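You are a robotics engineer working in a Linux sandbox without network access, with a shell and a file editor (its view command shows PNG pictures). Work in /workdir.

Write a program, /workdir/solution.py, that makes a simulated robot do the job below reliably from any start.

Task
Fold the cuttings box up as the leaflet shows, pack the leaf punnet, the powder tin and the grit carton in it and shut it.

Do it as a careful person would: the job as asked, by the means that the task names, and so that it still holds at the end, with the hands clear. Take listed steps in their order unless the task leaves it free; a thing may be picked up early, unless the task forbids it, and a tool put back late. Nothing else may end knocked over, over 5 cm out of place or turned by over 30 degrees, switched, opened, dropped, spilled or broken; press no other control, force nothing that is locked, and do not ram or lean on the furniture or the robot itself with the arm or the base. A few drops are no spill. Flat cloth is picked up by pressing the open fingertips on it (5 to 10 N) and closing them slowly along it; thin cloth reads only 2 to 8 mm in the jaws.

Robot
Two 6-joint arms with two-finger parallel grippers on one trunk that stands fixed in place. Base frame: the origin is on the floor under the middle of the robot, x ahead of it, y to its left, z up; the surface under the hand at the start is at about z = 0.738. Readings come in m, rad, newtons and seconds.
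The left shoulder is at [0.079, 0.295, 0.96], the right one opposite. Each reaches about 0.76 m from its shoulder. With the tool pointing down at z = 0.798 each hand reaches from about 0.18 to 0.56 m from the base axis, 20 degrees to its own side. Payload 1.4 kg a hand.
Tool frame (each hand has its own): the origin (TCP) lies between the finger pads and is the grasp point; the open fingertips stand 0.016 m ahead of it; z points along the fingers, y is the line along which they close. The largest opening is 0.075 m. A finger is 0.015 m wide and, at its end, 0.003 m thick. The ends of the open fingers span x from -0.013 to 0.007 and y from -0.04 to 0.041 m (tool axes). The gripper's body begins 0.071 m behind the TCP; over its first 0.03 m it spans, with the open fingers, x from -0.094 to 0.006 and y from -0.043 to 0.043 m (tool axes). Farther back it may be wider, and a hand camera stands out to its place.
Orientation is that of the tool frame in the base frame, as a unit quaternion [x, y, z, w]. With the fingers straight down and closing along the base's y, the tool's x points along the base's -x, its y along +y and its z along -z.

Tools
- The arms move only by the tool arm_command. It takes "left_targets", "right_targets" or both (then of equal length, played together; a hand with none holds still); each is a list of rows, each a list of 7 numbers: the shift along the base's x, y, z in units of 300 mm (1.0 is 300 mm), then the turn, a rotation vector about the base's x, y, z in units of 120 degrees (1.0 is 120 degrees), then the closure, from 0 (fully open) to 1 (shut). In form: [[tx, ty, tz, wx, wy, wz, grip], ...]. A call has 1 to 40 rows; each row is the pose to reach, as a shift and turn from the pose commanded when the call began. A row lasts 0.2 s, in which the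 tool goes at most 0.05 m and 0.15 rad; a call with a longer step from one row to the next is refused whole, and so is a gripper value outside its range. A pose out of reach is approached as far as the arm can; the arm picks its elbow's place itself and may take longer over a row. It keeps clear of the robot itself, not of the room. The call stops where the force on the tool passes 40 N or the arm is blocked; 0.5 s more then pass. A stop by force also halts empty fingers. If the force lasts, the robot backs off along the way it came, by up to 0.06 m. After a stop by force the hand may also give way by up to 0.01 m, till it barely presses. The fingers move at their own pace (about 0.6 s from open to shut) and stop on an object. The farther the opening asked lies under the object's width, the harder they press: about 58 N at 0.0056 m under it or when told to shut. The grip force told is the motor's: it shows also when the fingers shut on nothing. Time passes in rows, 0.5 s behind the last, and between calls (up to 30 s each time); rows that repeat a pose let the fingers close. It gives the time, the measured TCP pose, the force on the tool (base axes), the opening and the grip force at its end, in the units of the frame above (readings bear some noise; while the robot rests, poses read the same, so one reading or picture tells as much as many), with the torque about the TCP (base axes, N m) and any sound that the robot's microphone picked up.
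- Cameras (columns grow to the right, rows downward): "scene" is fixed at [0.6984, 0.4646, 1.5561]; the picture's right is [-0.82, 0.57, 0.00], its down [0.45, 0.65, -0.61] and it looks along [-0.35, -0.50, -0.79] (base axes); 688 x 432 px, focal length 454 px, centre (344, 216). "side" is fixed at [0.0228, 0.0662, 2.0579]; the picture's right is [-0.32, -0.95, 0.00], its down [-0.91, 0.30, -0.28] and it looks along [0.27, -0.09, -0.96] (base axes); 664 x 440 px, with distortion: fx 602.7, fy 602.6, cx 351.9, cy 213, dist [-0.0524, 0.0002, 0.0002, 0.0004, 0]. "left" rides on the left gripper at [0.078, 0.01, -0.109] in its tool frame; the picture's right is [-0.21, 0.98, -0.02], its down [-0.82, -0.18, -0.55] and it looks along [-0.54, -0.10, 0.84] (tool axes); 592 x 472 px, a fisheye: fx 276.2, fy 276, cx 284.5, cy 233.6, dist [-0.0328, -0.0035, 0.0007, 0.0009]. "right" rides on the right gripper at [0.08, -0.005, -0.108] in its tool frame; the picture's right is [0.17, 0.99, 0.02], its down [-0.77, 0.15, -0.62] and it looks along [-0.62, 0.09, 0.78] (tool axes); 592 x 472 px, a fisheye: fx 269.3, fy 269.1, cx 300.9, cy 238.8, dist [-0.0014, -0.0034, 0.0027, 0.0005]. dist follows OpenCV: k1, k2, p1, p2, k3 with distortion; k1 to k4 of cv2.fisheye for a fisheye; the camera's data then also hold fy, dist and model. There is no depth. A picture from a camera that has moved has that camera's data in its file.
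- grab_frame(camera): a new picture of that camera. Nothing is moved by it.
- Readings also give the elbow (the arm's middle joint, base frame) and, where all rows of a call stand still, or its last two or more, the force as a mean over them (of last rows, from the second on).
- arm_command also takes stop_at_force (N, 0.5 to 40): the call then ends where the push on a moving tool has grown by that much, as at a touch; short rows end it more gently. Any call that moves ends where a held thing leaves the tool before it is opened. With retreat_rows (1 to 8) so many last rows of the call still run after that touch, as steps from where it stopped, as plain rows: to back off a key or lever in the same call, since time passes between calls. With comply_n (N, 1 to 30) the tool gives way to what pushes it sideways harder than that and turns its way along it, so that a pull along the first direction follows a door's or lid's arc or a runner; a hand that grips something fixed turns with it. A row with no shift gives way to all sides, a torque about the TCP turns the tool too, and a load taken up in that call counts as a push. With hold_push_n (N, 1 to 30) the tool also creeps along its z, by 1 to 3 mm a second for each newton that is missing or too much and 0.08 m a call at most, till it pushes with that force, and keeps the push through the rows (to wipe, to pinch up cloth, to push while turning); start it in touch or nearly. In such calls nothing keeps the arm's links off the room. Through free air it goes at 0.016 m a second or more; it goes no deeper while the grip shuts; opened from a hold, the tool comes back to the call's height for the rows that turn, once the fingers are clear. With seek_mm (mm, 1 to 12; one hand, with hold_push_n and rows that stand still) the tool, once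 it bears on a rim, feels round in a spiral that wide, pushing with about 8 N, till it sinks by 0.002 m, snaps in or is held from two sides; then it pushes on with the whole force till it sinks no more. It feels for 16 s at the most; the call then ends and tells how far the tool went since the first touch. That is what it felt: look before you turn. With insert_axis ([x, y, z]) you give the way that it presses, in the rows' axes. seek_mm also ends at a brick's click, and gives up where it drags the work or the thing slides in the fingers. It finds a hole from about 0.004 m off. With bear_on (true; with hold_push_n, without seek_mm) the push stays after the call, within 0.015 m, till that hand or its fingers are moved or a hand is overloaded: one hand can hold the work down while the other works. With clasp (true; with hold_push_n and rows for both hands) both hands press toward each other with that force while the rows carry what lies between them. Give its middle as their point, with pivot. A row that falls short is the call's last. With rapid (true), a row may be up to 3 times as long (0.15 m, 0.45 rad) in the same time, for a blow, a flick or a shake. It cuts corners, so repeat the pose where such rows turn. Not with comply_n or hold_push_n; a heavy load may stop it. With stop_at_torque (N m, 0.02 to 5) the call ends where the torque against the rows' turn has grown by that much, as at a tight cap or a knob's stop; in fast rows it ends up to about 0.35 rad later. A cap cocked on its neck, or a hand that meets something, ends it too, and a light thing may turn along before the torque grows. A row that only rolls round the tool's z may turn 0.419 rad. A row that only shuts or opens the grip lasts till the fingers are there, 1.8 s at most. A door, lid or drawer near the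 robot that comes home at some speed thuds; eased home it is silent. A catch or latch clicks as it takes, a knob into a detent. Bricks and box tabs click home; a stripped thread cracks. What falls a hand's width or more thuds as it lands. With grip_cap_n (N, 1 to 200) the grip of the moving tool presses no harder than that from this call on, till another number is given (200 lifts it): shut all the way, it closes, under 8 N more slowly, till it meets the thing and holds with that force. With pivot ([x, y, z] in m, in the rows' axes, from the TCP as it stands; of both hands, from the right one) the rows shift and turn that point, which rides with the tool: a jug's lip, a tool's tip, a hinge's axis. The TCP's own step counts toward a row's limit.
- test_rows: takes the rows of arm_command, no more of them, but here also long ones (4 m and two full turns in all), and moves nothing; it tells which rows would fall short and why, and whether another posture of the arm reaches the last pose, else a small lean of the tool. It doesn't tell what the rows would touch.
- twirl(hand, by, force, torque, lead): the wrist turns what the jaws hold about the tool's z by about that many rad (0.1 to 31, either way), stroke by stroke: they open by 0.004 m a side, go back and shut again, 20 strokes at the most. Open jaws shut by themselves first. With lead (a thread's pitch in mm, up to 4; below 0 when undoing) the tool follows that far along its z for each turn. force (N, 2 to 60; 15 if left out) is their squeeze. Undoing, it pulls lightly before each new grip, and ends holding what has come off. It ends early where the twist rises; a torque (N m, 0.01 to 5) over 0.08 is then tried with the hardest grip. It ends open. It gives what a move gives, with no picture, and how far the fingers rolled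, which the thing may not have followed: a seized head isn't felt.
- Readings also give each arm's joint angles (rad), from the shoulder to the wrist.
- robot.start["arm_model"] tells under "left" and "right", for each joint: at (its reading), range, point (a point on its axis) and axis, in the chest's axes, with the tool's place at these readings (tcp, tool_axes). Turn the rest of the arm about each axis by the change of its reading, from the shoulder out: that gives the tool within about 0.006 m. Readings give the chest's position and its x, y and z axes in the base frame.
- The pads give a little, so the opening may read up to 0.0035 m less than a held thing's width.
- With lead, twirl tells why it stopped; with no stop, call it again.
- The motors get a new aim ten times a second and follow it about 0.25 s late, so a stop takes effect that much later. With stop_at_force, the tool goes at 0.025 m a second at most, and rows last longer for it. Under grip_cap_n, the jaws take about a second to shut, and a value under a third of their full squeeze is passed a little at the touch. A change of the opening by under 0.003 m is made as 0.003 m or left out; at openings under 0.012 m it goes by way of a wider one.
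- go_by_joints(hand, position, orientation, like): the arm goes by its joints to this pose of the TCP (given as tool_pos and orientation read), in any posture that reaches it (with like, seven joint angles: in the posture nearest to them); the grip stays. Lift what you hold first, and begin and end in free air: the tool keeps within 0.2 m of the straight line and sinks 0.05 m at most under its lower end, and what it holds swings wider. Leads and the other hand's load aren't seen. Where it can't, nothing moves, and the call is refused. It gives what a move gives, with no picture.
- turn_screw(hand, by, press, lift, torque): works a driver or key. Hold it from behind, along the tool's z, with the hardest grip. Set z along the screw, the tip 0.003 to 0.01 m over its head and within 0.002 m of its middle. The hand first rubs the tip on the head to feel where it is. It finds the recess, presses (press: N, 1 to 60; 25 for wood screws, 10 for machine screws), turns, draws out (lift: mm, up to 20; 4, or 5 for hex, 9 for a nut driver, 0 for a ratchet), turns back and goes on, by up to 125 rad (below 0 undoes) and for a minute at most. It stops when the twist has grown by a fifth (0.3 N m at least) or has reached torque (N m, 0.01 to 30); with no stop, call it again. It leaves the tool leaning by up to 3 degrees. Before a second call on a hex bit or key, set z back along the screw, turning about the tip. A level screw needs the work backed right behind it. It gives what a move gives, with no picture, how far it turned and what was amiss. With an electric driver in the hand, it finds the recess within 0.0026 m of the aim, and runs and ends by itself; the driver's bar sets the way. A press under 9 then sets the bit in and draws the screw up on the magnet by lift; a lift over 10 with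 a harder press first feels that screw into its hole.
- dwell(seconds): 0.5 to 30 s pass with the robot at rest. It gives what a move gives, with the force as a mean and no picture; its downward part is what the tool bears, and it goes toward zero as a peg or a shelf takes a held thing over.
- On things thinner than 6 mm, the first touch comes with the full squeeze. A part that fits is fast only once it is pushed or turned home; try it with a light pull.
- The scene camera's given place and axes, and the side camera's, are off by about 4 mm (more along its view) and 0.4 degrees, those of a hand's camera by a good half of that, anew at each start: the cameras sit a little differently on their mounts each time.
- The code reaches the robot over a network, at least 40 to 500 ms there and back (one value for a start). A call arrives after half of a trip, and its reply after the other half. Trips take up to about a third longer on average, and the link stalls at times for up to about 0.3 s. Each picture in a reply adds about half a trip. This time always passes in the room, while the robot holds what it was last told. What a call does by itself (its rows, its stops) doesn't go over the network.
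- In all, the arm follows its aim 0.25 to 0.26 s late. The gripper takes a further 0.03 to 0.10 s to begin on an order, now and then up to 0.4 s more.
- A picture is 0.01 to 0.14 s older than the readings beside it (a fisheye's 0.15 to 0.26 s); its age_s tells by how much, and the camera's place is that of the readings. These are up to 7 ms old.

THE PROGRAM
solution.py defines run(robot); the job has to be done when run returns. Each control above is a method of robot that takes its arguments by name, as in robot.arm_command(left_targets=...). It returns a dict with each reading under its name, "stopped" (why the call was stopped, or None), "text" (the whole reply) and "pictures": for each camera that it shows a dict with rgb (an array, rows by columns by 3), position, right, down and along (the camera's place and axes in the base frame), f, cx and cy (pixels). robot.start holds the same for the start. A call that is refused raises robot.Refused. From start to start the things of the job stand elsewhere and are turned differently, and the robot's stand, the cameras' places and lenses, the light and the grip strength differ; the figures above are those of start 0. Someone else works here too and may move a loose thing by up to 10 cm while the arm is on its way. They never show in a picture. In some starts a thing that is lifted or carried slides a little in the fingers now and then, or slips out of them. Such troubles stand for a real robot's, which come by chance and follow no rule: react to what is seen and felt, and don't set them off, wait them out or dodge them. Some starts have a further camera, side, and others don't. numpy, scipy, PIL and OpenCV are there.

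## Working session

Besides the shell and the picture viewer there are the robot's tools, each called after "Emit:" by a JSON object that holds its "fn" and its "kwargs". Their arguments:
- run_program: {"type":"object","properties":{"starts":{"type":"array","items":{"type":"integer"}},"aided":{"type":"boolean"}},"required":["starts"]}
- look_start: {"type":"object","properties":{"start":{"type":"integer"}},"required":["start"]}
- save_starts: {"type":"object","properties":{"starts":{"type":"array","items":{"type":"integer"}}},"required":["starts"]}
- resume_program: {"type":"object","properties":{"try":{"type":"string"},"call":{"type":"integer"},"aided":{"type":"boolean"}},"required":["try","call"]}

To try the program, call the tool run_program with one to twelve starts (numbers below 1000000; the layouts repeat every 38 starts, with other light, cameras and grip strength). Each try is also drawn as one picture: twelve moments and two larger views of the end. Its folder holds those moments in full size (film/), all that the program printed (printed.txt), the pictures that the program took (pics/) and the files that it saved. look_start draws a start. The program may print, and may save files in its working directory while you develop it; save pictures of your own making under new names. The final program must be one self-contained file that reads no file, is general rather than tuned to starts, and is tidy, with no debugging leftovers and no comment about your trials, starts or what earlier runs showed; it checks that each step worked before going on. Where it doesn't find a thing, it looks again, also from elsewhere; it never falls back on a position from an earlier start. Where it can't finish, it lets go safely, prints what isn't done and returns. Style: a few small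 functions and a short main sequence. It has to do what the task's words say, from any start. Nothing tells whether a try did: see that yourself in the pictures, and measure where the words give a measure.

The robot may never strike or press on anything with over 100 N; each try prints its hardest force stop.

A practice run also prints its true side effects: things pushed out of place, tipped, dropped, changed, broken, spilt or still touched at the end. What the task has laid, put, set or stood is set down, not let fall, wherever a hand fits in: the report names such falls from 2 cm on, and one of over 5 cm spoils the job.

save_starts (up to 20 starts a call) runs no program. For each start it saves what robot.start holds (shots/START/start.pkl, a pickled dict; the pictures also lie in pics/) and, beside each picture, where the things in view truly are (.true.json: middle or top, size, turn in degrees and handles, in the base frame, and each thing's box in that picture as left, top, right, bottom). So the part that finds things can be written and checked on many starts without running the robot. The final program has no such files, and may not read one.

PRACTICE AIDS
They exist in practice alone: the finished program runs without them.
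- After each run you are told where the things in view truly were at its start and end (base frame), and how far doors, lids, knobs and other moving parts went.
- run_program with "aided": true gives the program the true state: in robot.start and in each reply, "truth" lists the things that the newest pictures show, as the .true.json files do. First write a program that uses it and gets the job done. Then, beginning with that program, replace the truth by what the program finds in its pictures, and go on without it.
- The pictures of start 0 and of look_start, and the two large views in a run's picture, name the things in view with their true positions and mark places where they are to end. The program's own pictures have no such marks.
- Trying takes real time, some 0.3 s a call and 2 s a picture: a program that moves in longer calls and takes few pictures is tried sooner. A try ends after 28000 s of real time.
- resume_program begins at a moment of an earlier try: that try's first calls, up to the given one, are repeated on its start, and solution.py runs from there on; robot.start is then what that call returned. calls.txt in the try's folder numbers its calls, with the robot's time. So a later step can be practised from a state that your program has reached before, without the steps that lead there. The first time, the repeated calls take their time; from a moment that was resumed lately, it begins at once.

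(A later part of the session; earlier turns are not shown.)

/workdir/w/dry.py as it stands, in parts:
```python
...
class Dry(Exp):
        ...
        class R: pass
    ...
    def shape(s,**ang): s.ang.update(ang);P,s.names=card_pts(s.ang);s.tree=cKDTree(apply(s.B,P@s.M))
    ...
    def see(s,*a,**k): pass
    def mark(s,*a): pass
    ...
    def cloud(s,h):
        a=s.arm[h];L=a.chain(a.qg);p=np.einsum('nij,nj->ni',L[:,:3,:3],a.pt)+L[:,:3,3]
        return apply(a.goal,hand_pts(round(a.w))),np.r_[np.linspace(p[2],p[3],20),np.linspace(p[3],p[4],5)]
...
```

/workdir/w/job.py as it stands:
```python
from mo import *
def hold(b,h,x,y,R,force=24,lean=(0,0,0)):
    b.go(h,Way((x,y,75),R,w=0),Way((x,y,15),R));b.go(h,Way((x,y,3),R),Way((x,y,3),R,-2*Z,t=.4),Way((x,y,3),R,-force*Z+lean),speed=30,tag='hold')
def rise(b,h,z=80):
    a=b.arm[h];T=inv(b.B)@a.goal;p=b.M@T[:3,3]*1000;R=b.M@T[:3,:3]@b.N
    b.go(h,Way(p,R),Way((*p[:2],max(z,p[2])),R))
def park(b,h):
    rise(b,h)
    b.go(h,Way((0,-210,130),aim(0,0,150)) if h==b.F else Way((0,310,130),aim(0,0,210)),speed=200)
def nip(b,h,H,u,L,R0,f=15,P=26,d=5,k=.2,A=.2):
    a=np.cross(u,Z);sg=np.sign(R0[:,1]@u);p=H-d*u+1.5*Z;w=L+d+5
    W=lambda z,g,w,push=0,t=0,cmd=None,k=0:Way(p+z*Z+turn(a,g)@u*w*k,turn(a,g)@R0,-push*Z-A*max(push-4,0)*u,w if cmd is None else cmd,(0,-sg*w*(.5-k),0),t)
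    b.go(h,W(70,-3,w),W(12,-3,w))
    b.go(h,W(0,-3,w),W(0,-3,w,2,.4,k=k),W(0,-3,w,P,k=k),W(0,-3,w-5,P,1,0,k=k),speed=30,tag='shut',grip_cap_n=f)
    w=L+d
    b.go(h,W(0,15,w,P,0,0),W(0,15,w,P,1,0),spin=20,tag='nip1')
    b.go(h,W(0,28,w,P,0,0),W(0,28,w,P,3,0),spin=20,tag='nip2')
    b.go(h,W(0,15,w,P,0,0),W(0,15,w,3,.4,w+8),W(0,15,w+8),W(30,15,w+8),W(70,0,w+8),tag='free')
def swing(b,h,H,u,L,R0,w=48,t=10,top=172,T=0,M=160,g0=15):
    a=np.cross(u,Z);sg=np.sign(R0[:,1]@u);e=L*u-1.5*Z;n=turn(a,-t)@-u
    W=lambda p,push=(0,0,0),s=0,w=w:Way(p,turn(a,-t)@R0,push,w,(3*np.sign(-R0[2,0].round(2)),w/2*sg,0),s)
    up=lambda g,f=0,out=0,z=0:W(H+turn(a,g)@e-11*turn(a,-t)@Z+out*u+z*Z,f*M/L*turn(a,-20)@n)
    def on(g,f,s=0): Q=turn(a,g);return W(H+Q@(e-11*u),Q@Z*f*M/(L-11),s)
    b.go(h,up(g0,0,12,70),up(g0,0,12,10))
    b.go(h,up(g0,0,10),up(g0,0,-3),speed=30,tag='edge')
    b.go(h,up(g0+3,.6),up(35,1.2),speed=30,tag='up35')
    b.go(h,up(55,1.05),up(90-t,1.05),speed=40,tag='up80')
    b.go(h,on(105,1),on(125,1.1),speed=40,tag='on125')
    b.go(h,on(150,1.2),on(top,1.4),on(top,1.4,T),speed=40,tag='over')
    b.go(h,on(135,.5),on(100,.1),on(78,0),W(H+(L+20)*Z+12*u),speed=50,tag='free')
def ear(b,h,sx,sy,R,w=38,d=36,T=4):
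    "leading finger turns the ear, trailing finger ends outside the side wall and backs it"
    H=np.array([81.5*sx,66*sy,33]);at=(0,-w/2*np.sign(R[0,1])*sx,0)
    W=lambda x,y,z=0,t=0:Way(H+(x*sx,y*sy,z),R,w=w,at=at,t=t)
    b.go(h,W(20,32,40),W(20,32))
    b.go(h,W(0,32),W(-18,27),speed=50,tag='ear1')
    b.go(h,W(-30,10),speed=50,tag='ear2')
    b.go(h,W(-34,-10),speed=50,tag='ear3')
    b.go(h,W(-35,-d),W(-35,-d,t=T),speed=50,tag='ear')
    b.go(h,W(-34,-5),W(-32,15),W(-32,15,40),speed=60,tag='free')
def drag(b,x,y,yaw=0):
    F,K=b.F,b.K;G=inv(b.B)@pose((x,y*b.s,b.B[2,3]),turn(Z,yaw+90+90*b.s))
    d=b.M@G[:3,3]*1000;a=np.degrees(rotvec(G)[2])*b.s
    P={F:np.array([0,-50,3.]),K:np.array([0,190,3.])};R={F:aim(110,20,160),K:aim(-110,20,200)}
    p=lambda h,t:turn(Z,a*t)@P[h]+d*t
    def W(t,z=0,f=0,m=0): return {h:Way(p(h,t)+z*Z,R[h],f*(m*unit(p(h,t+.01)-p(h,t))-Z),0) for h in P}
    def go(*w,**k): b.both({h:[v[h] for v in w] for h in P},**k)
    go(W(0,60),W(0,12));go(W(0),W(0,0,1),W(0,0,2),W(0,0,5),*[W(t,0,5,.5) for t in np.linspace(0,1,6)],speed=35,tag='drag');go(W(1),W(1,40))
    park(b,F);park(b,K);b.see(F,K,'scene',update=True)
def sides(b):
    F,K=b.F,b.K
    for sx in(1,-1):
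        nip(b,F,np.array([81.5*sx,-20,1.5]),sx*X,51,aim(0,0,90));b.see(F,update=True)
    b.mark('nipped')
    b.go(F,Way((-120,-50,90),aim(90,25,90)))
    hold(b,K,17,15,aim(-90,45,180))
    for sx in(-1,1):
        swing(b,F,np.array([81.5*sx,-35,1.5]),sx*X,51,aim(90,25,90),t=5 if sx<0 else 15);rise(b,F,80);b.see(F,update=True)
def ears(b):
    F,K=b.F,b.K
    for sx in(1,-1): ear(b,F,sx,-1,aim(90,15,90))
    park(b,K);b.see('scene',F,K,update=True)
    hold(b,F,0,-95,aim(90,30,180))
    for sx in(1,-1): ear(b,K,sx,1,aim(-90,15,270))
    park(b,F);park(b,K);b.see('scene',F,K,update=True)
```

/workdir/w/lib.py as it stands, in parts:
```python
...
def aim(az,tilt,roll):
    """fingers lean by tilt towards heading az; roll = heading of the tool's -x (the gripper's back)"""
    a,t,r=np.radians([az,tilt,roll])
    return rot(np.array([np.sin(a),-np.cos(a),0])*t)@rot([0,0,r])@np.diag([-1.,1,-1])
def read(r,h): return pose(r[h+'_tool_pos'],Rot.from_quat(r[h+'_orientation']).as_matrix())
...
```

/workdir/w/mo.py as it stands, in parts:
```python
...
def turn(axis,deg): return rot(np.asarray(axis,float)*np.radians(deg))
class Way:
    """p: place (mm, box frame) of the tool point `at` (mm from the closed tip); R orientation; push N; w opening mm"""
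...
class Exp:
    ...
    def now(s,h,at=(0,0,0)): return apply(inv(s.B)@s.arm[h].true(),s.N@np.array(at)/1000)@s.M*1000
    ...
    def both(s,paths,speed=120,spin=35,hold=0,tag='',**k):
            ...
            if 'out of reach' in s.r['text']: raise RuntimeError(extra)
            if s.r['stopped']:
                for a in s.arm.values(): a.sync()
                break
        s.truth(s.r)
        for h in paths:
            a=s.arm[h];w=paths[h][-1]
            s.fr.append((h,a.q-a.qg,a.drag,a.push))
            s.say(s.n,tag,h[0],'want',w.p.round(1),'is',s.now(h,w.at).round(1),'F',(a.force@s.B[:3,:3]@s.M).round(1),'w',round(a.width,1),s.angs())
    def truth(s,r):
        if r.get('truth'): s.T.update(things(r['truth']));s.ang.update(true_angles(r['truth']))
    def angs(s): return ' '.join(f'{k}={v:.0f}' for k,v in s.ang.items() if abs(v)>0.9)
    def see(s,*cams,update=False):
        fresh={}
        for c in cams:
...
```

```bash
cd /workdir && ./lg | grep -v -e drag
```

```text
== runs/035_start23/log.txt
10 box [-31. -1. 1.] -179.0 0 
12 shut l want [ 87.7 -20. 2.4] is [ 89.4 -21. -0.2] F [ 5. 1.1 25.8] w 54.6 
13 nip1 l want [ 76.5 -20. 3. ] is [ 75.6 -20.9 0.2] F [ 6. -1.4 25.4] w 53.6 sideR=20
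14 nip2 l want [ 76.5 -20. 3. ] is [ 54.1 -17.9 -12. ] F [ 2.8 -1. 21.5] w 0.0 sideR=6
15 free l want [ 76.5 -20. 73. ] is [ 76.9 -20.6 72.5] F [-2.6 2.3 -1.1] w 64.4 sideR=7
16 box [-2. 0. 1.] -179.0 0 sideR=7
18 shut l want [-87.7 -20. 2.4] is [-83.6 -17.9 -3.4] F [-5. 1. 23.2] w 54.6 sideR=7
19 nip1 l want [-76.5 -20. 3. ] is [-68.7 -19.3 -3.1] F [-5.9 1. 23.7] w 53.9 sideR=7 sideL=20
20 nip2 l want [-76.5 -20. 3. ] is [-69.5 -19.3 -4.9] F [-5.2 -0.6 22. ] w 47.3 sideR=7 sideL=30
21 free l want [-76.5 -20. 73. ] is [-76.9 -20.4 72.5] F [ 9.6 -6.8 -1.1] w 64.4 sideR=7 sideL=12
22 box [ 1. -0. 1.] -180.0 0 sideR=7 sideL=12
MARK nipped 22
25 hold r want [17. 15. 3.] is [20. 17.6 -3.2] F [-0.8 1.8 25.2] w 0.0 sideR=7 sideL=12
27 edge l want [-127.2 -35. 2.3] is [-129.7 -34.4 1.9] F [-4.3 1.6 -1.1] w 49.3 sideR=7 sideL=11
28 up35 l want [-123.2 -35. 18.6] is [-120.9 -34.4 18.7] F [-3.3 -1. -1.9] w 49.7 sideR=7 sideL=31
29 up80 l want [-86.5 -35. 41.2] is [-87.3 -34.4 43.5] F [-5.1 0.2 -0.7] w 49.3 sideR=7 sideL=80
30 on125 l want [-59.8 -35. 35.1] is [-75.1 -33.7 41.5] F [-9.6 0.8 1.9] w 49.7 sideR=7 sideL=93 bearL=-4
31 over l want [-42.1 -35. 8.6] is [-76.2 -32.9 13.6] F [-6.3 0.3 2.8] w 49.7 sideR=7 sideL=93 bearL=-4
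32 free l want [-93.5 -35. 72.5] is [-95.5 -35.6 74.3] F [-2.3 1.8 0. ] w 46.9 sideR=7 sideL=51 bearL=-1
34 box [ 2. -1. 1.] -179.0 0 sideR=7 sideL=51 bearL=-1
36 edge l want [125.3 -35. 2.6] is [130.5 -35. 1.1] F [ 1.8 -0. 1.1] w 46.9 sideR=7 sideL=51 bearL=-1
37 up35 l want [121.3 -35. 18.9] is [123.7 -35.1 18.8] F [ 1.7 2.1 -4.7] w 47.3 sideR=27 sideL=51 bearL=-1
38 up80 l want [ 93.3 -35. 39.7] is [ 99.7 -35. 40.6] F [4. 0.6 0. ] w 47.3 sideR=67 sideL=51 bearL=-1
39 on125 l want [ 59.8 -35. 35.1] is [ 58.3 -34.3 34.1] F [3.7 1.2 2.4] w 47.3 sideR=126 sideL=51 bearL=-1
40 over l want [ 42.1 -35. 8.6] is [ 49. -34.1 21.7] F [ 6.3 -4.8 21.9] w 46.9 fearR=-30 sideR=148 sideL=51 bearL=-1 bearR=-30
41 free l want [ 93.5 -35. 72.5] is [ 91.3 -33.8 76. ] F [-3.9 2.3 -2. ] w 46.9 fearR=-21 sideR=78 sideL=51 bearL=-1 bearR=-21
43 box [ 0. -1. 1.] -179.0 0 fearR=-21 sideR=78 sideL=51 bearL=-1 bearR=-21
MARK sides 43
45 ear1 l want [ 63.5 -93. 33. ] is [ 64.7 -93.2 32.3] F [-1.3 0. -0.1] w 37.8 fearR=-13 sideR=78 sideL=51 bearL=-1 bearR=-21
46 ear2 l want [ 51.5 -76. 33. ] is [ 55.4 -77.9 31.5] F [ 3.4 -3.3 -0.7] w 37.8 fearR=-8 sideR=82 sideL=51 bearL=-1 bearR=-21
47 ear3 l want [ 47.5 -56. 33. ] is [ 51.2 -57.2 31. ] F [ 1.2 -1.5 1.3] w 37.8 fearR=-15 sideR=84 sideL=51 bearL=-1 bearR=-21
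48 ear l want [ 46.5 -30. 33. ] is [ 50.5 -32.6 31.3] F [ 0.7 -1.2 0.2] w 37.8 fearR=-16 sideR=84 sideL=51 bearL=-1 bearR=-21
49 free l want [ 49.5 -81. 73. ] is [ 48. -78.7 75.6] F [-1.1 0.8 -2.1] w 37.8 fearR=-16 sideR=78 sideL=51 bearL=-1 bearR=-21
51 ear1 l want [-63.5 -93. 33. ] is [-70.5 -93.8 35.4] F [-6.1 1.4 -1. ] w 37.8 fearR=-16 sideR=78 fearL=4 sideL=55 bearL=-1 bearR=-21
52 ear2 l want [-51.5 -76. 33. ] is [-64.7 -80.7 37. ] F [-3.3 0.6 0.6] w 37.8 fearR=-16 sideR=78 fearL=5 sideL=64 bearL=-1 bearR=-21
53 ear3 l want [-47.5 -56. 33. ] is [-65.4 -69.7 35.9] F [-0.4 -5. 2.6] w 38.1 fearR=-16 sideR=78 fearL=2 sideL=63 bearL=-1 bearR=-21
54 ear l want [-46.5 -30. 33. ] is [-64.3 -66.8 37.2] F [-0.4 -8.6 2.6] w 38.1 fearR=-16 sideR=78 fearL=4 sideL=64 bearL=-1 bearR=-21
55 free l want [-49.5 -81. 73. ] is [-52.5 -81.2 75. ] F [ 0.3 1. -1.1] w 37.8 fearR=-16 sideR=78 fearL=1 sideL=51 bearL=-1 bearR=-21
60 box [0. 1. 1.] -179.0 0 fearR=-16 sideR=78 fearL=1 sideL=51 bearL=-1 bearR=-21
62 hold l want [ 0. -95. 3.] is [ 4.5 -98.2 -0.8] F [-0.1 0.2 25.1] w 0.0 fearR=-16 sideR=78 fearL=1 sideL=51 bearL=-1 bearR=-21
64 ear1 r want [63.5 93. 33. ] is [66.1 95.8 32.3] F [2.1 1.1 0.3] w 38.1 fearR=-16 sideR=75 fearL=1 sideL=51 bearL=-1 bearR=-14
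65 ear2 r want [51.5 76. 33. ] is [63. 87.3 31.6] F [5.1 4.8 1.8] w 38.1 fearR=-16 sideR=76 fearL=1 sideL=51 bearL=-1 bearR=-11
66 ear3 r want [47.5 56. 33. ] is [52. 59.4 31.7] F [1.1 2. 0.3] w 38.1 fearR=-16 sideR=83 fearL=1 sideL=51 bearL=-1 bearR=-14
67 ear r want [46.5 30. 33. ] is [51. 33.9 31.9] F [1. 1.5 0.4] w 38.1 fearR=-16 sideR=84 fearL=1 sideL=51 bearL=-1 bearR=-16
68 free r want [49.5 81. 73. ] is [50.1 79.9 75.4] F [-1. -1.1 -2. ] w 38.1 fearR=-16 sideR=78 fearL=1 sideL=51 bearL=-1 bearR=-16
70 ear1 r want [-63.5 93. 33. ] is [-69.4 94.6 33.7] F [5.3 5.9 1.1] w 38.1 fearR=-16 sideR=78 fearL=1 sideL=56 bearL=5 bearR=-16
71 ear2 r want [-51.5 76. 33. ] is [-63.1 82.4 34.7] F [-4.4 -1.1 -0.5] w 38.1 fearR=-16 sideR=78 fearL=1 sideL=66 bearL=5 bearR=-16
72 ear3 r want [-47.5 56. 33. ] is [-59.9 70.9 35.6] F [0.5 4.7 1.5] w 38.1 fearR=-16 sideR=78 fearL=1 sideL=70 bearL=2 bearR=-16
73 ear r want [-46.5 30. 33. ] is [-60.1 68.8 36.1] F [-4.2 5.3 2.8] w 38.1 fearR=-16 sideR=78 fearL=1 sideL=69 bearL=4 bearR=-16
74 free r want [-49.5 81. 73. ] is [-50.5 81.2 74.6] F [ 0.4 0.3 -0.9] w 38.1 fearR=-16 sideR=78 fearL=1 sideL=51 bearR=-16
81 box [0. 0. 1.] -179.0 0 fearR=-16 sideR=78 fearL=1 sideL=51 bearR=-16
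MARK ears 81
== runs/035_start8/log.txt
10 box [ 8. -43. 1.] 3.0 0 
12 shut r want [ 87.7 -20. 2.4] is [ 89.7 -20.8 -1.1] F [ 4.2 1.9 22.6] w 53.2 
13 nip1 r want [ 76.5 -20. 3. ] is [ 75.6 -21. -1. ] F [ 4.1 1. 24.2] w 52.5 sideL=20
14 nip2 r want [ 76.5 -20. 3. ] is [ 54.2 -18.5 -12.7] F [ 2.7 -0.6 21. ] w 0.0 sideL=10
15 free r want [ 76.5 -20. 73. ] is [ 76.7 -21.3 73.3] F [-3.6 5.2 -0.9] w 63.6 sideL=9
16 box [-0. -0. 1.] 3.0 0 sideL=9
18 shut r want [-87.7 -20. 2.4] is [-83. -17. -5.5] F [-5.4 1.2 21.4] w 57.5 sideL=9
19 nip1 r want [-76.5 -20. 3. ] is [-66.9 -18.2 -5.1] F [-6.8 2.4 22.2] w 56.6 sideL=9 sideR=20
20 nip2 r want [-76.5 -20. 3. ] is [-67. -17.9 -7.7] F [-6.1 1.6 21.3] w 47.2 sideL=9 sideR=30
21 free r want [-76.5 -20. 73. ] is [-74.9 -21.3 70.2] F [11. -7. -0.4] w 64.1 sideL=9 sideR=12
22 box [-5. -1. 1.] 3.0 0 sideL=9 sideR=12
MARK nipped 22
25 hold l want [17. 15. 3.] is [18.3 18.2 -2.4] F [ 2.7 1.8 23. ] w 0.0 sideL=9 sideR=12
27 edge r want [-127.2 -35. 2.3] is [-130.2 -32.9 2.5] F [-9.2 1.9 -2.4] w 49.6 sideL=9 sideR=12
28 up35 r want [-123.2 -35. 18.6] is [-120.2 -33.2 19.5] F [ 3.1 -1.7 -0.4] w 49.8 sideL=9 sideR=34
29 up80 r want [-86.5 -35. 41.2] is [-85.8 -33.5 43.1] F [-6.8 0.8 -0.4] w 49.7 sideL=9 sideR=82
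30 on125 r want [-59.8 -35. 35.1] is [-75.9 -32.8 41.6] F [-7.4 -0.1 1.9] w 47.2 sideL=9 bearR=-4 sideR=93
31 over r want [-42.1 -35. 8.6] is [-77.3 -32.5 15.4] F [-4.3 -0.3 4.5] w 47.2 sideL=9 bearR=-4 sideR=93
32 free r want [-93.5 -35. 72.5] is [-94.8 -34.2 75.2] F [-7.3 2.8 -1.4] w 46.8 sideL=9 bearR=-1 sideR=52
34 box [-1. -1. 1.] 2.0 0 sideL=9 bearR=-1 sideR=52
36 edge r want [125.3 -35. 2.6] is [129.7 -35.5 1.3] F [ 3.5 -3.9 3.7] w 46.9 sideL=9 bearR=-1 sideR=52
37 up35 r want [121.3 -35. 18.9] is [121.5 -36.5 19.3] F [ 4.3 -1.2 -3.6] w 47.0 sideL=30 bearR=-1 sideR=52
38 up80 r want [ 93.3 -35. 39.7] is [ 95.3 -35.8 40.5] F [ 0.3 -0.6 0.7] w 47.0 sideL=71 bearR=-1 sideR=52
39 on125 r want [ 59.8 -35. 35.1] is [ 58.7 -35.6 34.3] F [5.1 0.7 1.3] w 47.0 sideL=126 bearR=-1 sideR=52
40 over r want [ 42.1 -35. 8.6] is [ 49. -34.6 21. ] F [ 5.6 -3.9 22.3] w 46.9 fearL=-30 sideL=148 bearR=-1 bearL=-30 sideR=52
41 free r want [ 93.5 -35. 72.5] is [ 92.4 -33.1 74.7] F [-0.7 -0.3 -1.1] w 46.8 fearL=-19 sideL=77 bearR=-1 bearL=-19 sideR=52
43 box [ 0. -0. 1.] 2.0 0 fearL=-19 sideL=77 bearR=-1 bearL=-19 sideR=52
MARK sides 43
45 ear1 r want [ 63.5 -93. 33. ] is [ 64.5 -93.8 32.6] F [ 4.6 -1.8 0.2] w 37.9 fearL=-12 sideL=76 bearR=-1 bearL=-19 sideR=52
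46 ear2 r want [ 51.5 -76. 33. ] is [ 58.3 -82.3 31.4] F [ 1.7 -2. 1.1] w 37.9 fearL=-8 sideL=79 bearR=-1 bearL=-19 sideR=52
47 ear3 r want [ 47.5 -56. 33. ] is [ 51.5 -59.2 31.4] F [ 2.3 -2.2 0.6] w 37.9 fearL=-12 sideL=84 bearR=-1 bearL=-19 sideR=52
48 ear r want [ 46.5 -30. 33. ] is [ 50.7 -34.5 31.7] F [ 1.5 -1.7 0.2] w 37.9 fearL=-13 sideL=84 bearR=-1 bearL=-19 sideR=52
49 free r want [ 49.5 -81. 73. ] is [ 48.3 -79.2 76.7] F [-5.2 2.4 -1.5] w 37.9 fearL=-14 sideL=77 bearR=-1 bearL=-19 sideR=52
51 ear1 r want [-63.5 -93. 33. ] is [-68.3 -93.7 35.5] F [ 5.9 -2.9 0.1] w 37.9 fearL=-14 sideL=77 fearR=5 bearR=-1 bearL=-19 sideR=58
52 ear2 r want [-51.5 -76. 33. ] is [-63.8 -81. 36.7] F [ 3.7 -2.2 1.6] w 38.1 fearL=-14 sideL=77 fearR=5 bearR=-1 bearL=-19 sideR=64
53 ear3 r want [-47.5 -56. 33. ] is [-63.6 -68.9 36.9] F [ 0.6 -4.5 1.7] w 38.1 fearL=-14 sideL=77 fearR=2 bearR=-1 bearL=-19 sideR=66
54 ear r want [-46.5 -30. 33. ] is [-63.4 -66.2 37.4] F [ 0. -7.7 2. ] w 38.2 fearL=-14 sideL=77 fearR=4 bearR=-1 bearL=-19 sideR=66
55 free r want [-49.5 -81. 73. ] is [-50.6 -81.9 74.7] F [ 0.7 0.6 -1. ] w 37.9 fearL=-14 sideL=77 fearR=1 bearR=-1 bearL=-19 sideR=52
60 box [ 0. -0. 1.] 2.0 0 fearL=-14 sideL=77 fearR=1 bearR=-1 bearL=-19 sideR=52
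62 hold r want [ 0. -95. 3.] is [ 3. -97.7 -2.3] F [-0.8 0.9 23.2] w 0.0 fearL=-14 sideL=77 fearR=1 bearR=-1 bearL=-19 sideR=52
64 ear1 l want [63.5 93. 33. ] is [65.3 94.7 31.4] F [3.1 2.1 1.8] w 37.9 fearL=-13 sideL=73 fearR=1 bearR=-1 bearL=-10 sideR=52
65 ear2 l want [51.5 76. 33. ] is [55.4 78.8 30.7] F [4.8 5.5 1.5] w 37.9 fearL=-13 sideL=82 fearR=1 bearR=-1 bearL=-6 sideR=52
66 ear3 l want [47.5 56. 33. ] is [50.6 59.2 31. ] F [2.5 1.9 1. ] w 37.9 fearL=-14 sideL=85 fearR=1 bearR=-1 bearL=-11 sideR=52
67 ear l want [46.5 30. 33. ] is [50. 32.8 30.9] F [1.2 2.1 0.5] w 37.9 fearL=-14 sideL=85 fearR=1 bearR=-1 bearL=-13 sideR=52
68 free l want [49.5 81. 73. ] is [49.3 78.9 75.4] F [ 0.8 0.2 -1.6] w 37.9 fearL=-14 sideL=77 fearR=1 bearR=-1 bearL=-14 sideR=52
70 ear1 l want [-63.5 93. 33. ] is [-69.5 93.9 33.9] F [4.9 3.8 1.6] w 38.1 fearL=-14 sideL=77 fearR=1 bearR=4 bearL=-14 sideR=56
71 ear2 l want [-51.5 76. 33. ] is [-61. 81.5 35.2] F [3.4 4.2 0.9] w 38.1 fearL=-14 sideL=77 fearR=1 bearR=5 bearL=-14 sideR=68
72 ear3 l want [-47.5 56. 33. ] is [-59.8 71.5 35.7] F [0.8 5.3 1.5] w 38.1 fearL=-14 sideL=77 fearR=1 bearR=2 bearL=-14 sideR=70
73 ear l want [-46.5 30. 33. ] is [-61.5 69.3 35.5] F [-2.8 6.4 2.4] w 38.2 fearL=-14 sideL=77 fearR=1 bearR=4 bearL=-14 sideR=67
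74 free l want [-49.5 81. 73. ] is [-50.8 81.9 74.9] F [-0.6 -1. -1. ] w 37.9 fearL=-14 sideL=77 fearR=1 bearL=-14 sideR=52
81 box [-1. 0. 1.] 2.0 0 fearL=-14 sideL=77 fearR=1 bearL=-14 sideR=52
MARK ears 81
```

```bash
cd /workdir
python - <<'EOF'
s=open('w/job.py').read()
s=s.replace("b.go(h,W(0,15,w,P,0,0),W(0,15,w,P,1,0),spin=20,tag='nip1')","b.go(h,W(0,14,w,P,0,0),W(0,14,w,P,4,0),spin=20,tag='nip1')")
s=s.replace("b.go(h,W(0,28,w,P,0,0),W(0,28,w,P,3,0),spin=20,tag='nip2')","b.go(h,W(0,24,w,P,2,0),W(0,24,w,P,2,0),spin=20,tag='nip2')")
s=s.replace("b.go(h,on(150,1.2),on(top,1.4),on(top,1.4,T),speed=40,tag='over')","b.go(h,on((125+top)/2,1.2),on(top,1.4),on(top,1.4,T),speed=40,tag='over')").replace("on(135,.5),on(100,.1)","on(125,.5),on(100,.1)")
new='''def ear(b,h,sx,sy,R,w=38,d=36,T=4,M=55):
    "leading finger turns the ear, trailing finger ends outside the side wall and backs it"
    H=np.array([81.5*sx,66*sy,0]);S=np.array([sx,sy,1])
    W=lambda x,y,z,w,tilt=0,push=(0,0,0),t=0:Way(H+S*(x,y,z),turn(Y,sx*tilt)@R,S*push,w,(0,-w/2*np.sign(R[0,1])*sx,0),t)
    def on(g,r,z,w,tilt=0,f=1): Q=turn(Z,g);return W(*(Q@(4,r,z)),w,tilt,Q@-X*f*M/r)
    b.go(h,W(40,45,70,0,20),on(-35,50,10,0,20,0))
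    b.go(h,on(-10,50,10,0,20,.3),on(35,48,10,0,20),speed=40,tag='ear35')
    b.go(h,on(60,42,25,20,10),speed=40,tag='ear60')
    b.go(h,on(80,38,33,w+4),speed=40,tag='ear80')
    b.go(h,W(-35,-15,33,w+4,push=(1,-1.2,0)),speed=40,tag='ear115')
    b.go(h,W(-35,-d,33,w),W(-35,-d,33,w,t=T),speed=40,tag='ear')
    b.go(h,W(-34,-5,33,w),W(-32,20,33,w),W(-32,20,70,w),speed=60,tag='free')
'''
s=s[:s.index('def ear(')]+new+s[s.index('def drag'):s.index('def sides')]+'''def sides(b):
    F,K=b.F,b.K
    for sx in(1,-1):
        nip(b,F,np.array([81.5*sx,-20,1.5]),sx*X,51,aim(0,0,90));b.see(F,update=True)
    b.mark('nipped')
    b.go(F,Way((-120,-50,90),aim(90,30,90)))
    hold(b,K,0,45,aim(-90,38,270))
    for sx in(-1,1):
        swing(b,F,np.array([81.5*sx,-40,1.5]),sx*X,51,aim(90,30,90),t=5 if sx<0 else 15,top=153,T=6);rise(b,F,80);b.see(F,update=True)
def ears(b):
    F,K=b.F,b.K
    for sx in(1,-1): ear(b,F,sx,-1,aim(90,20,90))
    park(b,K);b.see('scene',F,K,update=True)
    hold(b,F,0,-95,aim(90,30,180))
    for sx in(1,-1): ear(b,K,sx,1,aim(-90,20,270))
    park(b,F);park(b,K);b.see('scene',F,K,update=True)
'''
open('w/job.py','w').write(s)
s=open('w/mo.py').read()
s=s.replace("    def angs(s): return ' '.join(f'{k}={v:.0f}' for k,v in s.ang.items() if abs(v)>0.9)","""    def angs(s):
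        old=getattr(s,'told',{});t={k:v for k,v in s.ang.items() if abs(v-old.get(k,0))>0.9};s.told={**old,**t}
        return ' '.join(f'{k}={v:.0f}' for k,v in t.items())""")
s=s.replace("'want',w.p.round(1),'is',s.now(h,w.at).round(1),'F',(a.force@s.B[:3,:3]@s.M).round(1)","'want',w.p.round().astype(int),'off',(s.now(h,w.at)-w.p).round().astype(int),'F',(a.force@s.B[:3,:3]@s.M).round().astype(int)")
open('w/mo.py','w').write(s)
EOF
cd w; cat > t.py <<'EOF'
from dry import *
from job import *
b=Dry();F,K=b.F,b.K
sides(b)
for a in(100,125,148):
    b.shape(sideL=a,sideR=a,**{k:-30*(a>140) for k in('fearL','fearR','bearL','bearR')});b.go(K,Way((0,45,3),aim(-90,38,270),at=(0,0,0)),tag='IKx');P,_=b.cloud(K);T=b.tree.data[np.char.find(b.names,'ear')>=0];print('IKx',cKDTree(T).query(P)[0].min())
b.shape(sideL=90,sideR=90,fearL=90,fearR=90,bearL=90,bearR=90);ears(b)
EOF
python t.py | awk '$0~/IK/ || $0~/j[1-6] +-/ || $0~/arms +[12]?[0-9] /'
```

```text
over   F arms   29  j4   53  xmin 0.360 card  22 base[  6 -24   0]
IKx    K arms   49  j5   58  xmin 0.335 card  14 base[  6  -8 -20]
IKx 0.03503461801928497
IKx    K arms   49  j5   58  xmin 0.335 card  14 base[  6  -8 -20]
IKx 0.02821079154396681
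IKx    K arms   49  j5   58  xmin 0.335 card  14 base[  6  -8 -20]
IKx 0.025744572249208286
ear115 F arms   24  j3   45  xmin 0.267 card   3 fearR[  6  29 -20]
ear    F arms    8  j3   49  xmin 0.268 card   3 sideR[-11 -19  -5]
free   F arms   16  j3   43  xmin 0.266 card   3 sideR[ -5 -19 -10]
       F arms   97  j4  -14  xmin 0.280 card  39 front[  6  -8 -20]  IK!
ear35  F arms  126  j3  -45  xmin 0.422 card  18 sideL[-41  13 -40]
ear60  F arms   58  j3  -60  xmin 0.406 card   7 sideL[-28  19 -25]
ear80  F arms   46  j3  -70  xmin 0.401 card   4 sideL[-24  21 -20]
ear115 F arms   24  j3  -69  xmin 0.401 card   3 fearL[  6 -29 -20]
ear    F arms    8  j3  -65  xmin 0.401 card   3 sideL[-11  19  -5]
free   F arms   16  j3  -70  xmin 0.401 card   3 sideL[ -5  19 -10]
       F arms  288  j3  -86  xmin 0.282 card  23 front[-20   6 -15]
hold   F arms  370  j3  -86  xmin 0.282 card  11 front[-20   6 -15]
       K arms  179  j4  -19  xmin 0.280 card  36 wingL[  6   8 -20]  IK!
ear35  K arms  193  j3  -31  xmin 0.422 card  18 sideL[-41 -13 -40]  IK!
ear60  K arms  175  j3  -47  xmin 0.406 card   7 sideL[-28 -19 -25]
ear80  K arms  160  j3  -57  xmin 0.401 card   4 sideL[-24 -21 -20]
ear115 K arms  134  j3  -55  xmin 0.401 card   3 bearL[  6  29 -20]
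ear    K arms  113  j3  -49  xmin 0.401 card   3 sideL[ -7 -19   0]
free   K arms  124  j3  -58  xmin 0.401 card   3 sideL[  6 -19  -5]
       F arms  168  j3  -86  xmin 0.282 card  11 front[-20   6 -15]
       F arms  168  j3  -81  xmin 0.367 card  68 fearL[-20  -6 -15]
       K arms  179  j3  -55  xmin 0.404 card  26 sideL[ -7 -21   0]
       K arms  189  j3  -75  xmin 0.357 card  42 sideL[ -7 -21   0]
```

```bash
cd /workdir && python - <<'EOF'
s=open('w/job.py').read()
s=s.replace("W(40,45,70,0,20),on(-35,50,10,0,20,0)","W(36,42,70,0,0),on(-35,50,10,0,12,0)").replace("on(-10,50,10,0,20,.3),on(35,48,10,0,20)","on(-10,50,10,0,16,.3),on(35,48,10,0,16)")
s=s.replace("    for sx in(1,-1): ear(b,F","    rise(b,K,20);hold(b,K,0,100,aim(-90,35,270),20,z=20)\n    for sx in(1,-1): ear(b,F")
s=s.replace("lean=(0,0,0)):\n    b.go(h,Way((x,y,75)","lean=(0,0,0),z=75):\n    b.go(h,Way((x,y,z)")
open('w/job.py','w').write(s)
EOF
cd w; cat > t.py <<'EOF'
from dry import *
from job import *
b=Dry();F,K=b.F,b.K
sides(b)
b.shape(sideL=90,sideR=90,fearL=90,fearR=90,bearL=90,bearR=90);ears(b)
EOF
cat > dr <<'EOF'
python t.py | awk '$0~/IK/ || $0~/j[1-6] +-/ || $0~/arms +[12]?[0-9] /'
EOF
sh dr
```

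```text
over   F arms   29  j4   53  xmin 0.360 card  22 base[  6 -24   0]
```

Emit:
{"fn": "run_program", "kwargs": {"starts": [8,23], "aided": true}}

```text
start 8: the program ran to its end; ended at 216 s after 88 calls; force stops 0; side effects: none; picture: runs/036_start8/film.png
truly, at the start (base frame, m): cuttings box middle [0.362, 0.004, 0.738], turned 9.0 degrees; leaf punnet middle [0.302, 0.389, 0.747], turned -18.0 degrees; cuttings box inside top [0.362, 0.005, 0.739], turned 9.0 degrees; powder tin middle [0.399, -0.397, 0.747], turned -16.0 degrees; grit carton middle [0.509, 0.319, 0.746], turned 33.0 degrees; cuttings box left front ear middle [0.271, -0.107, 0.738], turned to -0.0 degrees (shut 90.0, open 0.0); cuttings box left side middle [0.256, -0.013, 0.738], turned to -0.0 degrees (shut 90.0, open 0.0); cuttings box front wall middle [0.377, -0.09, 0.738], turned to -0.0 degrees (shut 90.0, open 0.0); cuttings box lid middle [0.333, 0.186, 0.738], turned to 0.0 degrees (shut 90.0, open 0.0); cuttings box wall top middle [0.381, -0.118, 0.738], turned to -0.0 degrees (shut 90.0, open 0.0); cuttings box left lid wing middle [0.238, 0.174, 0.738], turned to 0.0 degrees (shut 90.0, open 0.0); cuttings box back wall middle [0.347, 0.097, 0.738], turned to -0.0 degrees (shut 90.0, open 0.0); cuttings box left back ear middle [0.241, 0.08, 0.738], turned to 0.0 degrees (shut 90.0, open 0.0); cuttings box inner wall middle [0.386, -0.146, 0.738], turned to -0.0 degrees (shut 90.0, open 0.0); cuttings box lid flap middle [0.32, 0.27, 0.738], turned to 0.0 degrees (shut 90.0, open 0.0); cuttings box right lid wing middle [0.427, 0.204, 0.738], turned to 0.0 degrees (shut 90.0, open 0.0)
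truly, at the end (base frame, m): cuttings box middle [0.378, -0.042, 0.738], turned 1.0 degrees; leaf punnet middle [0.302, 0.389, 0.747], turned -18.0 degrees; cuttings box inside top [0.378, -0.04, 0.739], turned 1.0 degrees; powder tin middle [0.399, -0.397, 0.747], turned -16.0 degrees; grit carton middle [0.509, 0.319, 0.746], turned 33.0 degrees; cuttings box lid flap middle [0.372, 0.227, 0.738], turned to 0.2 degrees (shut 90.0, open 0.0); cuttings box inner wall middle [0.382, -0.194, 0.739], turned to 1.2 degrees (shut 90.0, open 0.0); cuttings box wall top middle [0.381, -0.166, 0.738], turned to 0.2 degrees (shut 90.0, open 0.0); cuttings box left front ear middle [0.297, -0.139, 0.763], turned to 2.8 degrees (shut 90.0, open 0.0); cuttings box front wall middle [0.38, -0.137, 0.738], turned to 0.0 degrees (shut 90.0, open 0.0); cuttings box right front ear middle [0.438, -0.111, 0.768], turned to 80.9 degrees (shut 90.0, open 0.0); cuttings box lid middle [0.374, 0.142, 0.738], turned to 0.0 degrees (shut 90.0, open 0.0); cuttings box left lid wing middle [0.278, 0.143, 0.738], turned to 0.1 degrees (shut 90.0, open 0.0); cuttings box right lid wing middle [0.47, 0.147, 0.738], turned to 0.0 degrees (shut 90.0, open 0.0); cuttings box left side middle [0.293, -0.044, 0.763], turned to 82.8 degrees (shut 90.0, open 0.0); cuttings box right side middle [0.464, -0.04, 0.763], turned to 79.2 degrees (shut 90.0, open 0.0)
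truly, parts that move: cuttings box left front ear turns from 90 (shut) to 0 (open) degrees: -0 at the start, -14.9 to 16.2 on the way, 2.8 at the end; cuttings box left side turns from 90 (shut) to 0 (open) degrees: -0 at the start, -0 to 141.7 on the way, 82.8 at the end; cuttings box front wall turns from 90 (shut) to 0 (open) degrees: -0 at the start, -4.8 to 2.4 on the way, 0 at the end; cuttings box lid turns from 90 (shut) to 0 (open) degrees: 0 at the start, -0.1 to 3.5 on the way, 0 at the end; cuttings box wall top turns from 90 (shut) to 0 (open) degrees: -0 at the start, -0 to 1.2 on the way, 0.2 at the end; cuttings box left lid wing turns from 90 (shut) to 0 (open) degrees: 0 at the start, 0 to 0.1 on the way, 0.1 at the end; cuttings box back wall turns from 90 (shut) to 0 (open) degrees: -0 at the start, -4.9 to 2.3 on the way, -0.1 at the end; cuttings box left back ear turns from 90 (shut) to 0 (open) degrees: 0 at the start, -14.8 to 58.6 on the way, 31.4 at the end

start 23: the program ran to its end; ended at 221 s after 88 calls; force stops 1, the hardest at 40 N; side effects: none; picture: runs/036_start23/film.png
truly, at the start (base frame, m): cuttings box middle [0.337, 0.042, 0.733], turned -179.0 degrees; leaf punnet middle [0.285, 0.298, 0.742], turned -20.0 degrees; cuttings box inside top [0.337, 0.04, 0.735], turned -179.0 degrees; powder tin middle [0.382, 0.264, 0.743], turned 85.0 degrees; grit carton middle [0.371, -0.407, 0.742], turned 44.0 degrees; cuttings box inner wall middle [0.334, 0.194, 0.733], turned to -0.0 degrees (shut 90.0, open 0.0); cuttings box wall top middle [0.335, 0.166, 0.733], turned to -0.0 degrees (shut 90.0, open 0.0); cuttings box front wall middle [0.335, 0.137, 0.733], turned to -0.0 degrees (shut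 90.0, open 0.0); cuttings box right back ear middle [0.231, -0.054, 0.733], turned to 0.0 degrees (shut 90.0, open 0.0); cuttings box left front ear middle [0.442, 0.139, 0.733], turned to -0.0 degrees (shut 90.0, open 0.0); cuttings box right lid wing middle [0.244, -0.147, 0.733], turned to 0.0 degrees (shut 90.0, open 0.0); cuttings box right front ear middle [0.228, 0.135, 0.733], turned to -0.0 degrees (shut 90.0, open 0.0); cuttings box back wall middle [0.338, -0.053, 0.733], turned to -0.0 degrees (shut 90.0, open 0.0); cuttings box lid middle [0.34, -0.142, 0.733], turned to 0.0 degrees (shut 90.0, open 0.0); cuttings box right side middle [0.23, 0.04, 0.733], turned to -0.0 degrees (shut 90.0, open 0.0); cuttings box left side middle [0.444, 0.044, 0.733], turned to -0.0 degrees (shut 90.0, open 0.0)
truly, at the end (base frame, m): cuttings box middle [0.34, 0.043, 0.733], turned -171.0 degrees; leaf punnet middle [0.285, 0.298, 0.742], turned -20.0 degrees; cuttings box inside top [0.34, 0.041, 0.735], turned -171.0 degrees; powder tin middle [0.382, 0.264, 0.743], turned 85.0 degrees; grit carton middle [0.371, -0.407, 0.742], turned 44.0 degrees; cuttings box lid flap middle [0.383, -0.223, 0.733], turned to 0.3 degrees (shut 90.0, open 0.0); cuttings box inner wall middle [0.315, 0.193, 0.733], turned to 0.3 degrees (shut 90.0, open 0.0); cuttings box wall top middle [0.32, 0.165, 0.733], turned to 0.1 degrees (shut 90.0, open 0.0); cuttings box left front ear middle [0.404, 0.149, 0.759], turned to 10.9 degrees (shut 90.0, open 0.0); cuttings box front wall middle [0.324, 0.136, 0.733], turned to -0.0 degrees (shut 90.0, open 0.0); cuttings box right front ear middle [0.242, 0.123, 0.758], turned to 0.4 degrees (shut 90.0, open 0.0); cuttings box lid middle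 [0.369, -0.139, 0.733], turned to -0.0 degrees (shut 90.0, open 0.0); cuttings box left lid wing middle [0.465, -0.127, 0.733], turned to 0.1 degrees (shut 90.0, open 0.0); cuttings box right lid wing middle [0.275, -0.158, 0.733], turned to 0.1 degrees (shut 90.0, open 0.0); cuttings box left side middle [0.424, 0.056, 0.758], turned to 80.3 degrees (shut 90.0, open 0.0); cuttings box right side middle [0.257, 0.029, 0.759], turned to 84.0 degrees (shut 90.0, open 0.0)
truly, parts that move: cuttings box inner wall turns from 90 (shut) to 0 (open) degrees: -0 at the start, -0 to 0.3 on the way, 0.3 at the end; cuttings box wall top turns from 90 (shut) to 0 (open) degrees: -0 at the start, -0 to 0.4 on the way, 0.1 at the end; cuttings box front wall turns from 90 (shut) to 0 (open) degrees: -0 at the start, -2.6 to 1.8 on the way, -0 at the end; cuttings box right back ear turns from 90 (shut) to 0 (open) degrees: 0 at the start, -21.8 to 34.8 on the way, 16.6 at the end; cuttings box left front ear turns from 90 (shut) to 0 (open) degrees: -0 at the start, -3.9 to 26.6 on the way, 10.9 at the end; cuttings box right lid wing turns from 90 (shut) to 0 (open) degrees: 0 at the start, 0 to 0.1 on the way, 0.1 at the end; cuttings box right front ear turns from 90 (shut) to 0 (open) degrees: -0 at the start, -21.9 to 3.8 on the way, 0.4 at the end; cuttings box back wall turns from 90 (shut) to 0 (open) degrees: -0 at the start, -6.3 to 2.2 on the way, 0 at the end
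```

```bash
cd /workdir && ./lg | grep -v -e drag | sed -E 's/want \[[^]]*\] //'
```

```text
== runs/036_start23/log.txt
10 box [-31. -1. 1.] -179.0 0 
12 shut l off [ 2 -2 -3] F [ 5 -1 25] w 54.2 
13 nip1 l off [ 0 -1 -3] F [ 5 0 25] w 53.6 sideR=19
14 nip2 l off [-18 0 -12] F [ 3 0 22] w 3.8 sideR=5
15 free l off [ 0 -1 0] F [-2 2 -2] w 64.4 sideR=6
16 box [1. 1. 1.] -179.0 0 
18 shut l off [ 3 2 -6] F [-3 0 23] w 54.6 
19 nip1 l off [ 7 1 -6] F [-6 1 23] w 53.6 sideL=19
20 nip2 l off [ 7 1 -7] F [-5 1 22] w 50.0 sideL=27
21 free l off [ 1 -1 -1] F [ 9 -6 0] w 64.4 sideL=11
22 box [ 0. -0. 1.] -180.0 0 
MARK nipped 22
25 hold r off [ 8 6 -5] F [ 2 2 26] w 0.0 
27 edge l off [-3 1 0] F [ 4 -3 1] w 49.3 
28 up35 l off [ 1 1 -1] F [-11 3 -5] w 49.7 sideL=29
29 up80 l off [-2 0 3] F [-9 3 -2] w 49.7 sideL=79
30 on125 l off [ 7 0 -3] F [ 0 -1 2] w 49.7 sideL=131
31 over l off [-9 3 1] F [-5 0 5] w 49.7 fearL=-4 sideL=136 bearL=-4
32 free l off [-2 2 3] F [ 0 -1 -2] w 49.3 fearL=-1 sideL=80 bearL=-1
34 box [ 0. -1. 1.] -179.0 0 
36 edge l off [ 6 -1 -1] F [ 4 -2 6] w 49.3 
37 up35 l off [ 3 -1 -2] F [ 3 -1 -4] w 49.7 sideR=23
38 up80 l off [14 -2 -3] F [ 6 -1 1] w 47.3 sideR=55
39 on125 l off [ 0 0 -2] F [5 1 5] w 47.3 sideR=125
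40 over l off [4 0 3] F [ 5 -3 12] w 46.9 fearR=-22 sideR=144 bearR=-22
41 free l off [-2 3 3] F [-3 0 0] w 46.9 fearR=-8 sideR=84 bearR=-8
43 box [-1. -0. 1.] -180.0 0 
MARK sides 43
46 hold r off [2 5 0] F [ 1 1 24] w 0.0 
48 ear35 l off [23 0 4] F [ 15 -10 30] w 2.4 lid=1 back=-1 fearR=4 sideR=81
 call 49 ['stopped in row 2 (right hand): the force on the tool passed its limit at 40 N (the readings are from after the stop); the commanded pose is now the measured one']
49 ear60 l off [ 29 -19 -12] F [ 0 -1 -1] w 20.6 back=-0 fearR=0
50 ear80 l off [-7 7 4] F [ 5 -3 1] w 41.6 lid=0 sideR=91
51 ear115 l off [-2 9 3] F [ 1 -3 2] w 41.6 sideR=84
52 ear l off [-2 0 1] F [ 1 -2 0] w 38.5 sideR=88
53 free l off [-8 3 5] F [ 1 0 -2] w 38.5 sideR=84
55 ear35 l off [-6 3 3] F [ 4 -1 1] w 0.0 fearL=26 sideL=93
56 ear60 l off [-12 -6 1] F [-5 -2 -2] w 19.9 lid=1 front=-3 back=2 fearL=27 sideL=99
57 ear80 l off [-14 -1 2] F [-2 -2 -1] w 41.6 lid=0 fearL=14 sideL=105
58 ear115 l off [-20 6 5] F [ 4 -2 1] w 42.0 front=-1 back=0 fearL=11 sideL=96
59 ear l off [-16 -1 3] F [ 0 -2 1] w 38.8 sideL=102
60 free l off [-9 2 4] F [ 6 -1 -1] w 38.8 sideL=80
65 box [24. 2. 1.] -169.0 0 
67 hold l off [ 0 -2 -4] F [-2 2 21] w 0.0 
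69 ear35 r off [14 7 -5] F [7 3 6] w 0.0 sideR=93 bearR=16
70 ear60 r off [ 14 19 -11] F [4 5 2] w 19.9 lid=3 front=2 back=-5 sideR=100 bearR=35
71 ear80 r off [ 24 27 -13] F [6 6 2] w 41.6 lid=4 back=-6 sideR=102 bearR=33
72 ear115 r off [ 25 52 -11] F [ 5 14 6] w 42.0 sideR=101 bearR=34
73 ear r off [28 72 -9] F [ 3 13 6] w 37.8 back=-5 sideR=100
74 free r off [1 3 0] F [-4 -4 -2] w 37.8 lid=-0 front=0 back=-0 sideR=84 bearR=17
76 ear35 r off [-6 0 -4] F [-6 -1 -2] w 0.0 back=-1 sideL=96 bearL=25
77 ear60 r off [-6 9 -6] F [-11 -1 -2] w 19.9 lid=2 front=1 back=-3 sideL=94 bearL=52
78 ear80 r off [ 0 1 -4] F [-4 0 -1] w 41.6 lid=-0 sideL=92 bearL=90
79 ear115 r off [-6 0 -2] F [4 3 1] w 41.6 back=-0 sideL=81 bearL=130
80 ear r off [-2 11 -2] F [1 3 1] w 37.8 front=0 sideL=79 bearL=135
81 free r off [ 1 5 -2] F [-9 -4 -1] w 37.8 bearL=78
88 box [ 4. -2. 1.] -171.0 0 
MARK ears 88
== runs/036_start8/log.txt
10 box [ 9. -44. 1.] 3.0 0 
12 shut r off [ 2 -1 -4] F [ 5 1 22] w 53.5 
13 nip1 r off [-1 -1 -4] F [ 5 1 23] w 52.8 sideL=19
14 nip2 r off [ 1 -1 -6] F [ 5 0 23] w 47.3 sideL=28
15 free r off [ 1 -1 0] F [-1 0 -1] w 63.8 sideL=8
16 box [-1. 0. 1.] 2.0 0 
18 shut r off [ 5 4 -8] F [-6 2 22] w 57.5 
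19 nip1 r off [ 9 2 -8] F [-6 2 22] w 56.6 sideR=19
20 nip2 r off [11 2 -9] F [-6 2 22] w 55.7 sideR=30
21 free r off [ 2 -1 -3] F [13 -8 0] w 63.8 sideR=12
22 box [ 0. -1. 1.] 3.0 0 
MARK nipped 22
25 hold l off [ 8 5 -4] F [ 0 2 28] w 0.0 
27 edge r off [-4 2 0] F [-5 0 -1] w 49.0 sideR=13
28 up35 r off [1 2 1] F [-8 0 -2] w 49.1 sideR=32
29 up80 r off [1 1 2] F [-9 0 -1] w 49.1 sideR=84
30 on125 r off [ 9 1 -3] F [-8 1 0] w 49.1 sideR=134
31 over r off [-8 3 3] F [-5 0 5] w 49.1 fearR=-5 bearR=-5 sideR=137
32 free r off [-1 0 3] F [-6 3 -2] w 48.9 fearR=-1 bearR=-1 sideR=80
34 box [ 1. -1. 1.] 2.0 0 
36 edge r off [10 -2 -1] F [ 5 -3 8] w 49.0 
37 up35 r off [ 2 -2 0] F [ 8 -4 -1] w 49.1 sideL=25
38 up80 r off [16 -3 -4] F [ 8 -2 1] w 49.3 sideL=51
39 on125 r off [ 1 -1 -1] F [ 6 -1 3] w 49.1 sideL=122
40 over r off [ 5 -1 3] F [ 5 -2 11] w 49.0 fearL=-15 sideL=142 bearL=-15
41 free r off [-1 1 3] F [ 2 -4 -1] w 48.9 fearL=-1 sideL=83 bearL=-1
43 box [1. 0. 1.] 3.0 0 
MARK sides 43
46 hold l off [3 5 0] F [ 1 2 23] w 0.0 
48 ear35 r off [22 3 2] F [13 -3 18] w 2.9 fearL=4 sideL=81
49 ear60 r off [10 -3 -4] F [ 3 -3 0] w 20.2 back=2 fearL=16 sideL=87
50 ear80 r off [2 2 0] F [ 5 -5 2] w 42.1 back=1 fearL=3 sideL=84
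51 ear115 r off [4 5 0] F [ 4 -3 1] w 42.1 back=-0 sideL=83
52 ear r off [ 4 -2 -1] F [ 1 -1 0] w 39.1 sideL=85
53 free r off [-1 1 3] F [ 0 0 -1] w 39.1 sideL=83
55 ear35 r off [-4 2 1] F [-7 1 -2] w 0.7 front=-2 fearR=32 sideR=96
56 ear60 r off [-7 -9 -2] F [-5 -3 -2] w 19.6 front=-5 back=2 fearR=49
57 ear80 r off [-3 1 1] F [-1 -3 -2] w 41.4 front=-2 top=1 inner=1 fearR=91 sideR=92
58 ear115 r off [-8 3 2] F [-4 -1 0] w 41.6 back=0 fearR=132 sideR=80
59 ear r off [-3 -4 1] F [ 1 -2 1] w 37.7 fearR=141 sideR=82
60 free r off [-1 0 3] F [-5 2 -1] w 37.7 front=-0 fearR=81 sideR=81
65 box [-2. -1. 1.] 2.0 0 
67 hold r off [ 5 -2 -6] F [-2 0 24] w 0.0 
69 ear35 l off [ 4 0 -1] F [4 2 0] w 0.0 back=-1 sideL=95 bearL=30
70 ear60 l off [16 15 -9] F [3 5 2] w 19.7 lid=3 front=1 back=-4 sideL=99 bearL=35
71 ear80 l off [ 23 28 -12] F [8 9 0] w 41.6 top=0
72 ear115 l off [ 23 49 -10] F [ 2 10 3] w 41.7 sideL=97 bearL=46
73 ear l off [24 65 -8] F [ 3 11 5] w 37.5 back=-3 sideL=94 bearL=59
74 free l off [-2 0 3] F [ 0 0 -1] w 37.7 lid=-0 front=0 back=-0 sideL=83 bearL=31
76 ear35 l off [-2 -2 0] F [-8 -3 -3] w 0.0 bearR=40 sideR=92
77 ear60 l off [ 1 -3 -1] F [-5 -2 -2] w 20.0 front=2 bearR=75 sideR=90
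78 ear80 l off [ 2 -2 0] F [-7 -3 -2] w 42.0 front=0 bearR=91 sideR=83
79 ear115 l off [-1 22 0] F [0 5 2] w 41.9 bearR=96 sideR=77
80 ear l off [-3 42 0] F [1 9 3] w 38.1 bearR=100
81 free l off [-2 -1 4] F [-4 -2 -2] w 37.9 bearR=57 sideR=79
88 box [ 1. -1. 1.] 1.0 0 
MARK ears 88
```

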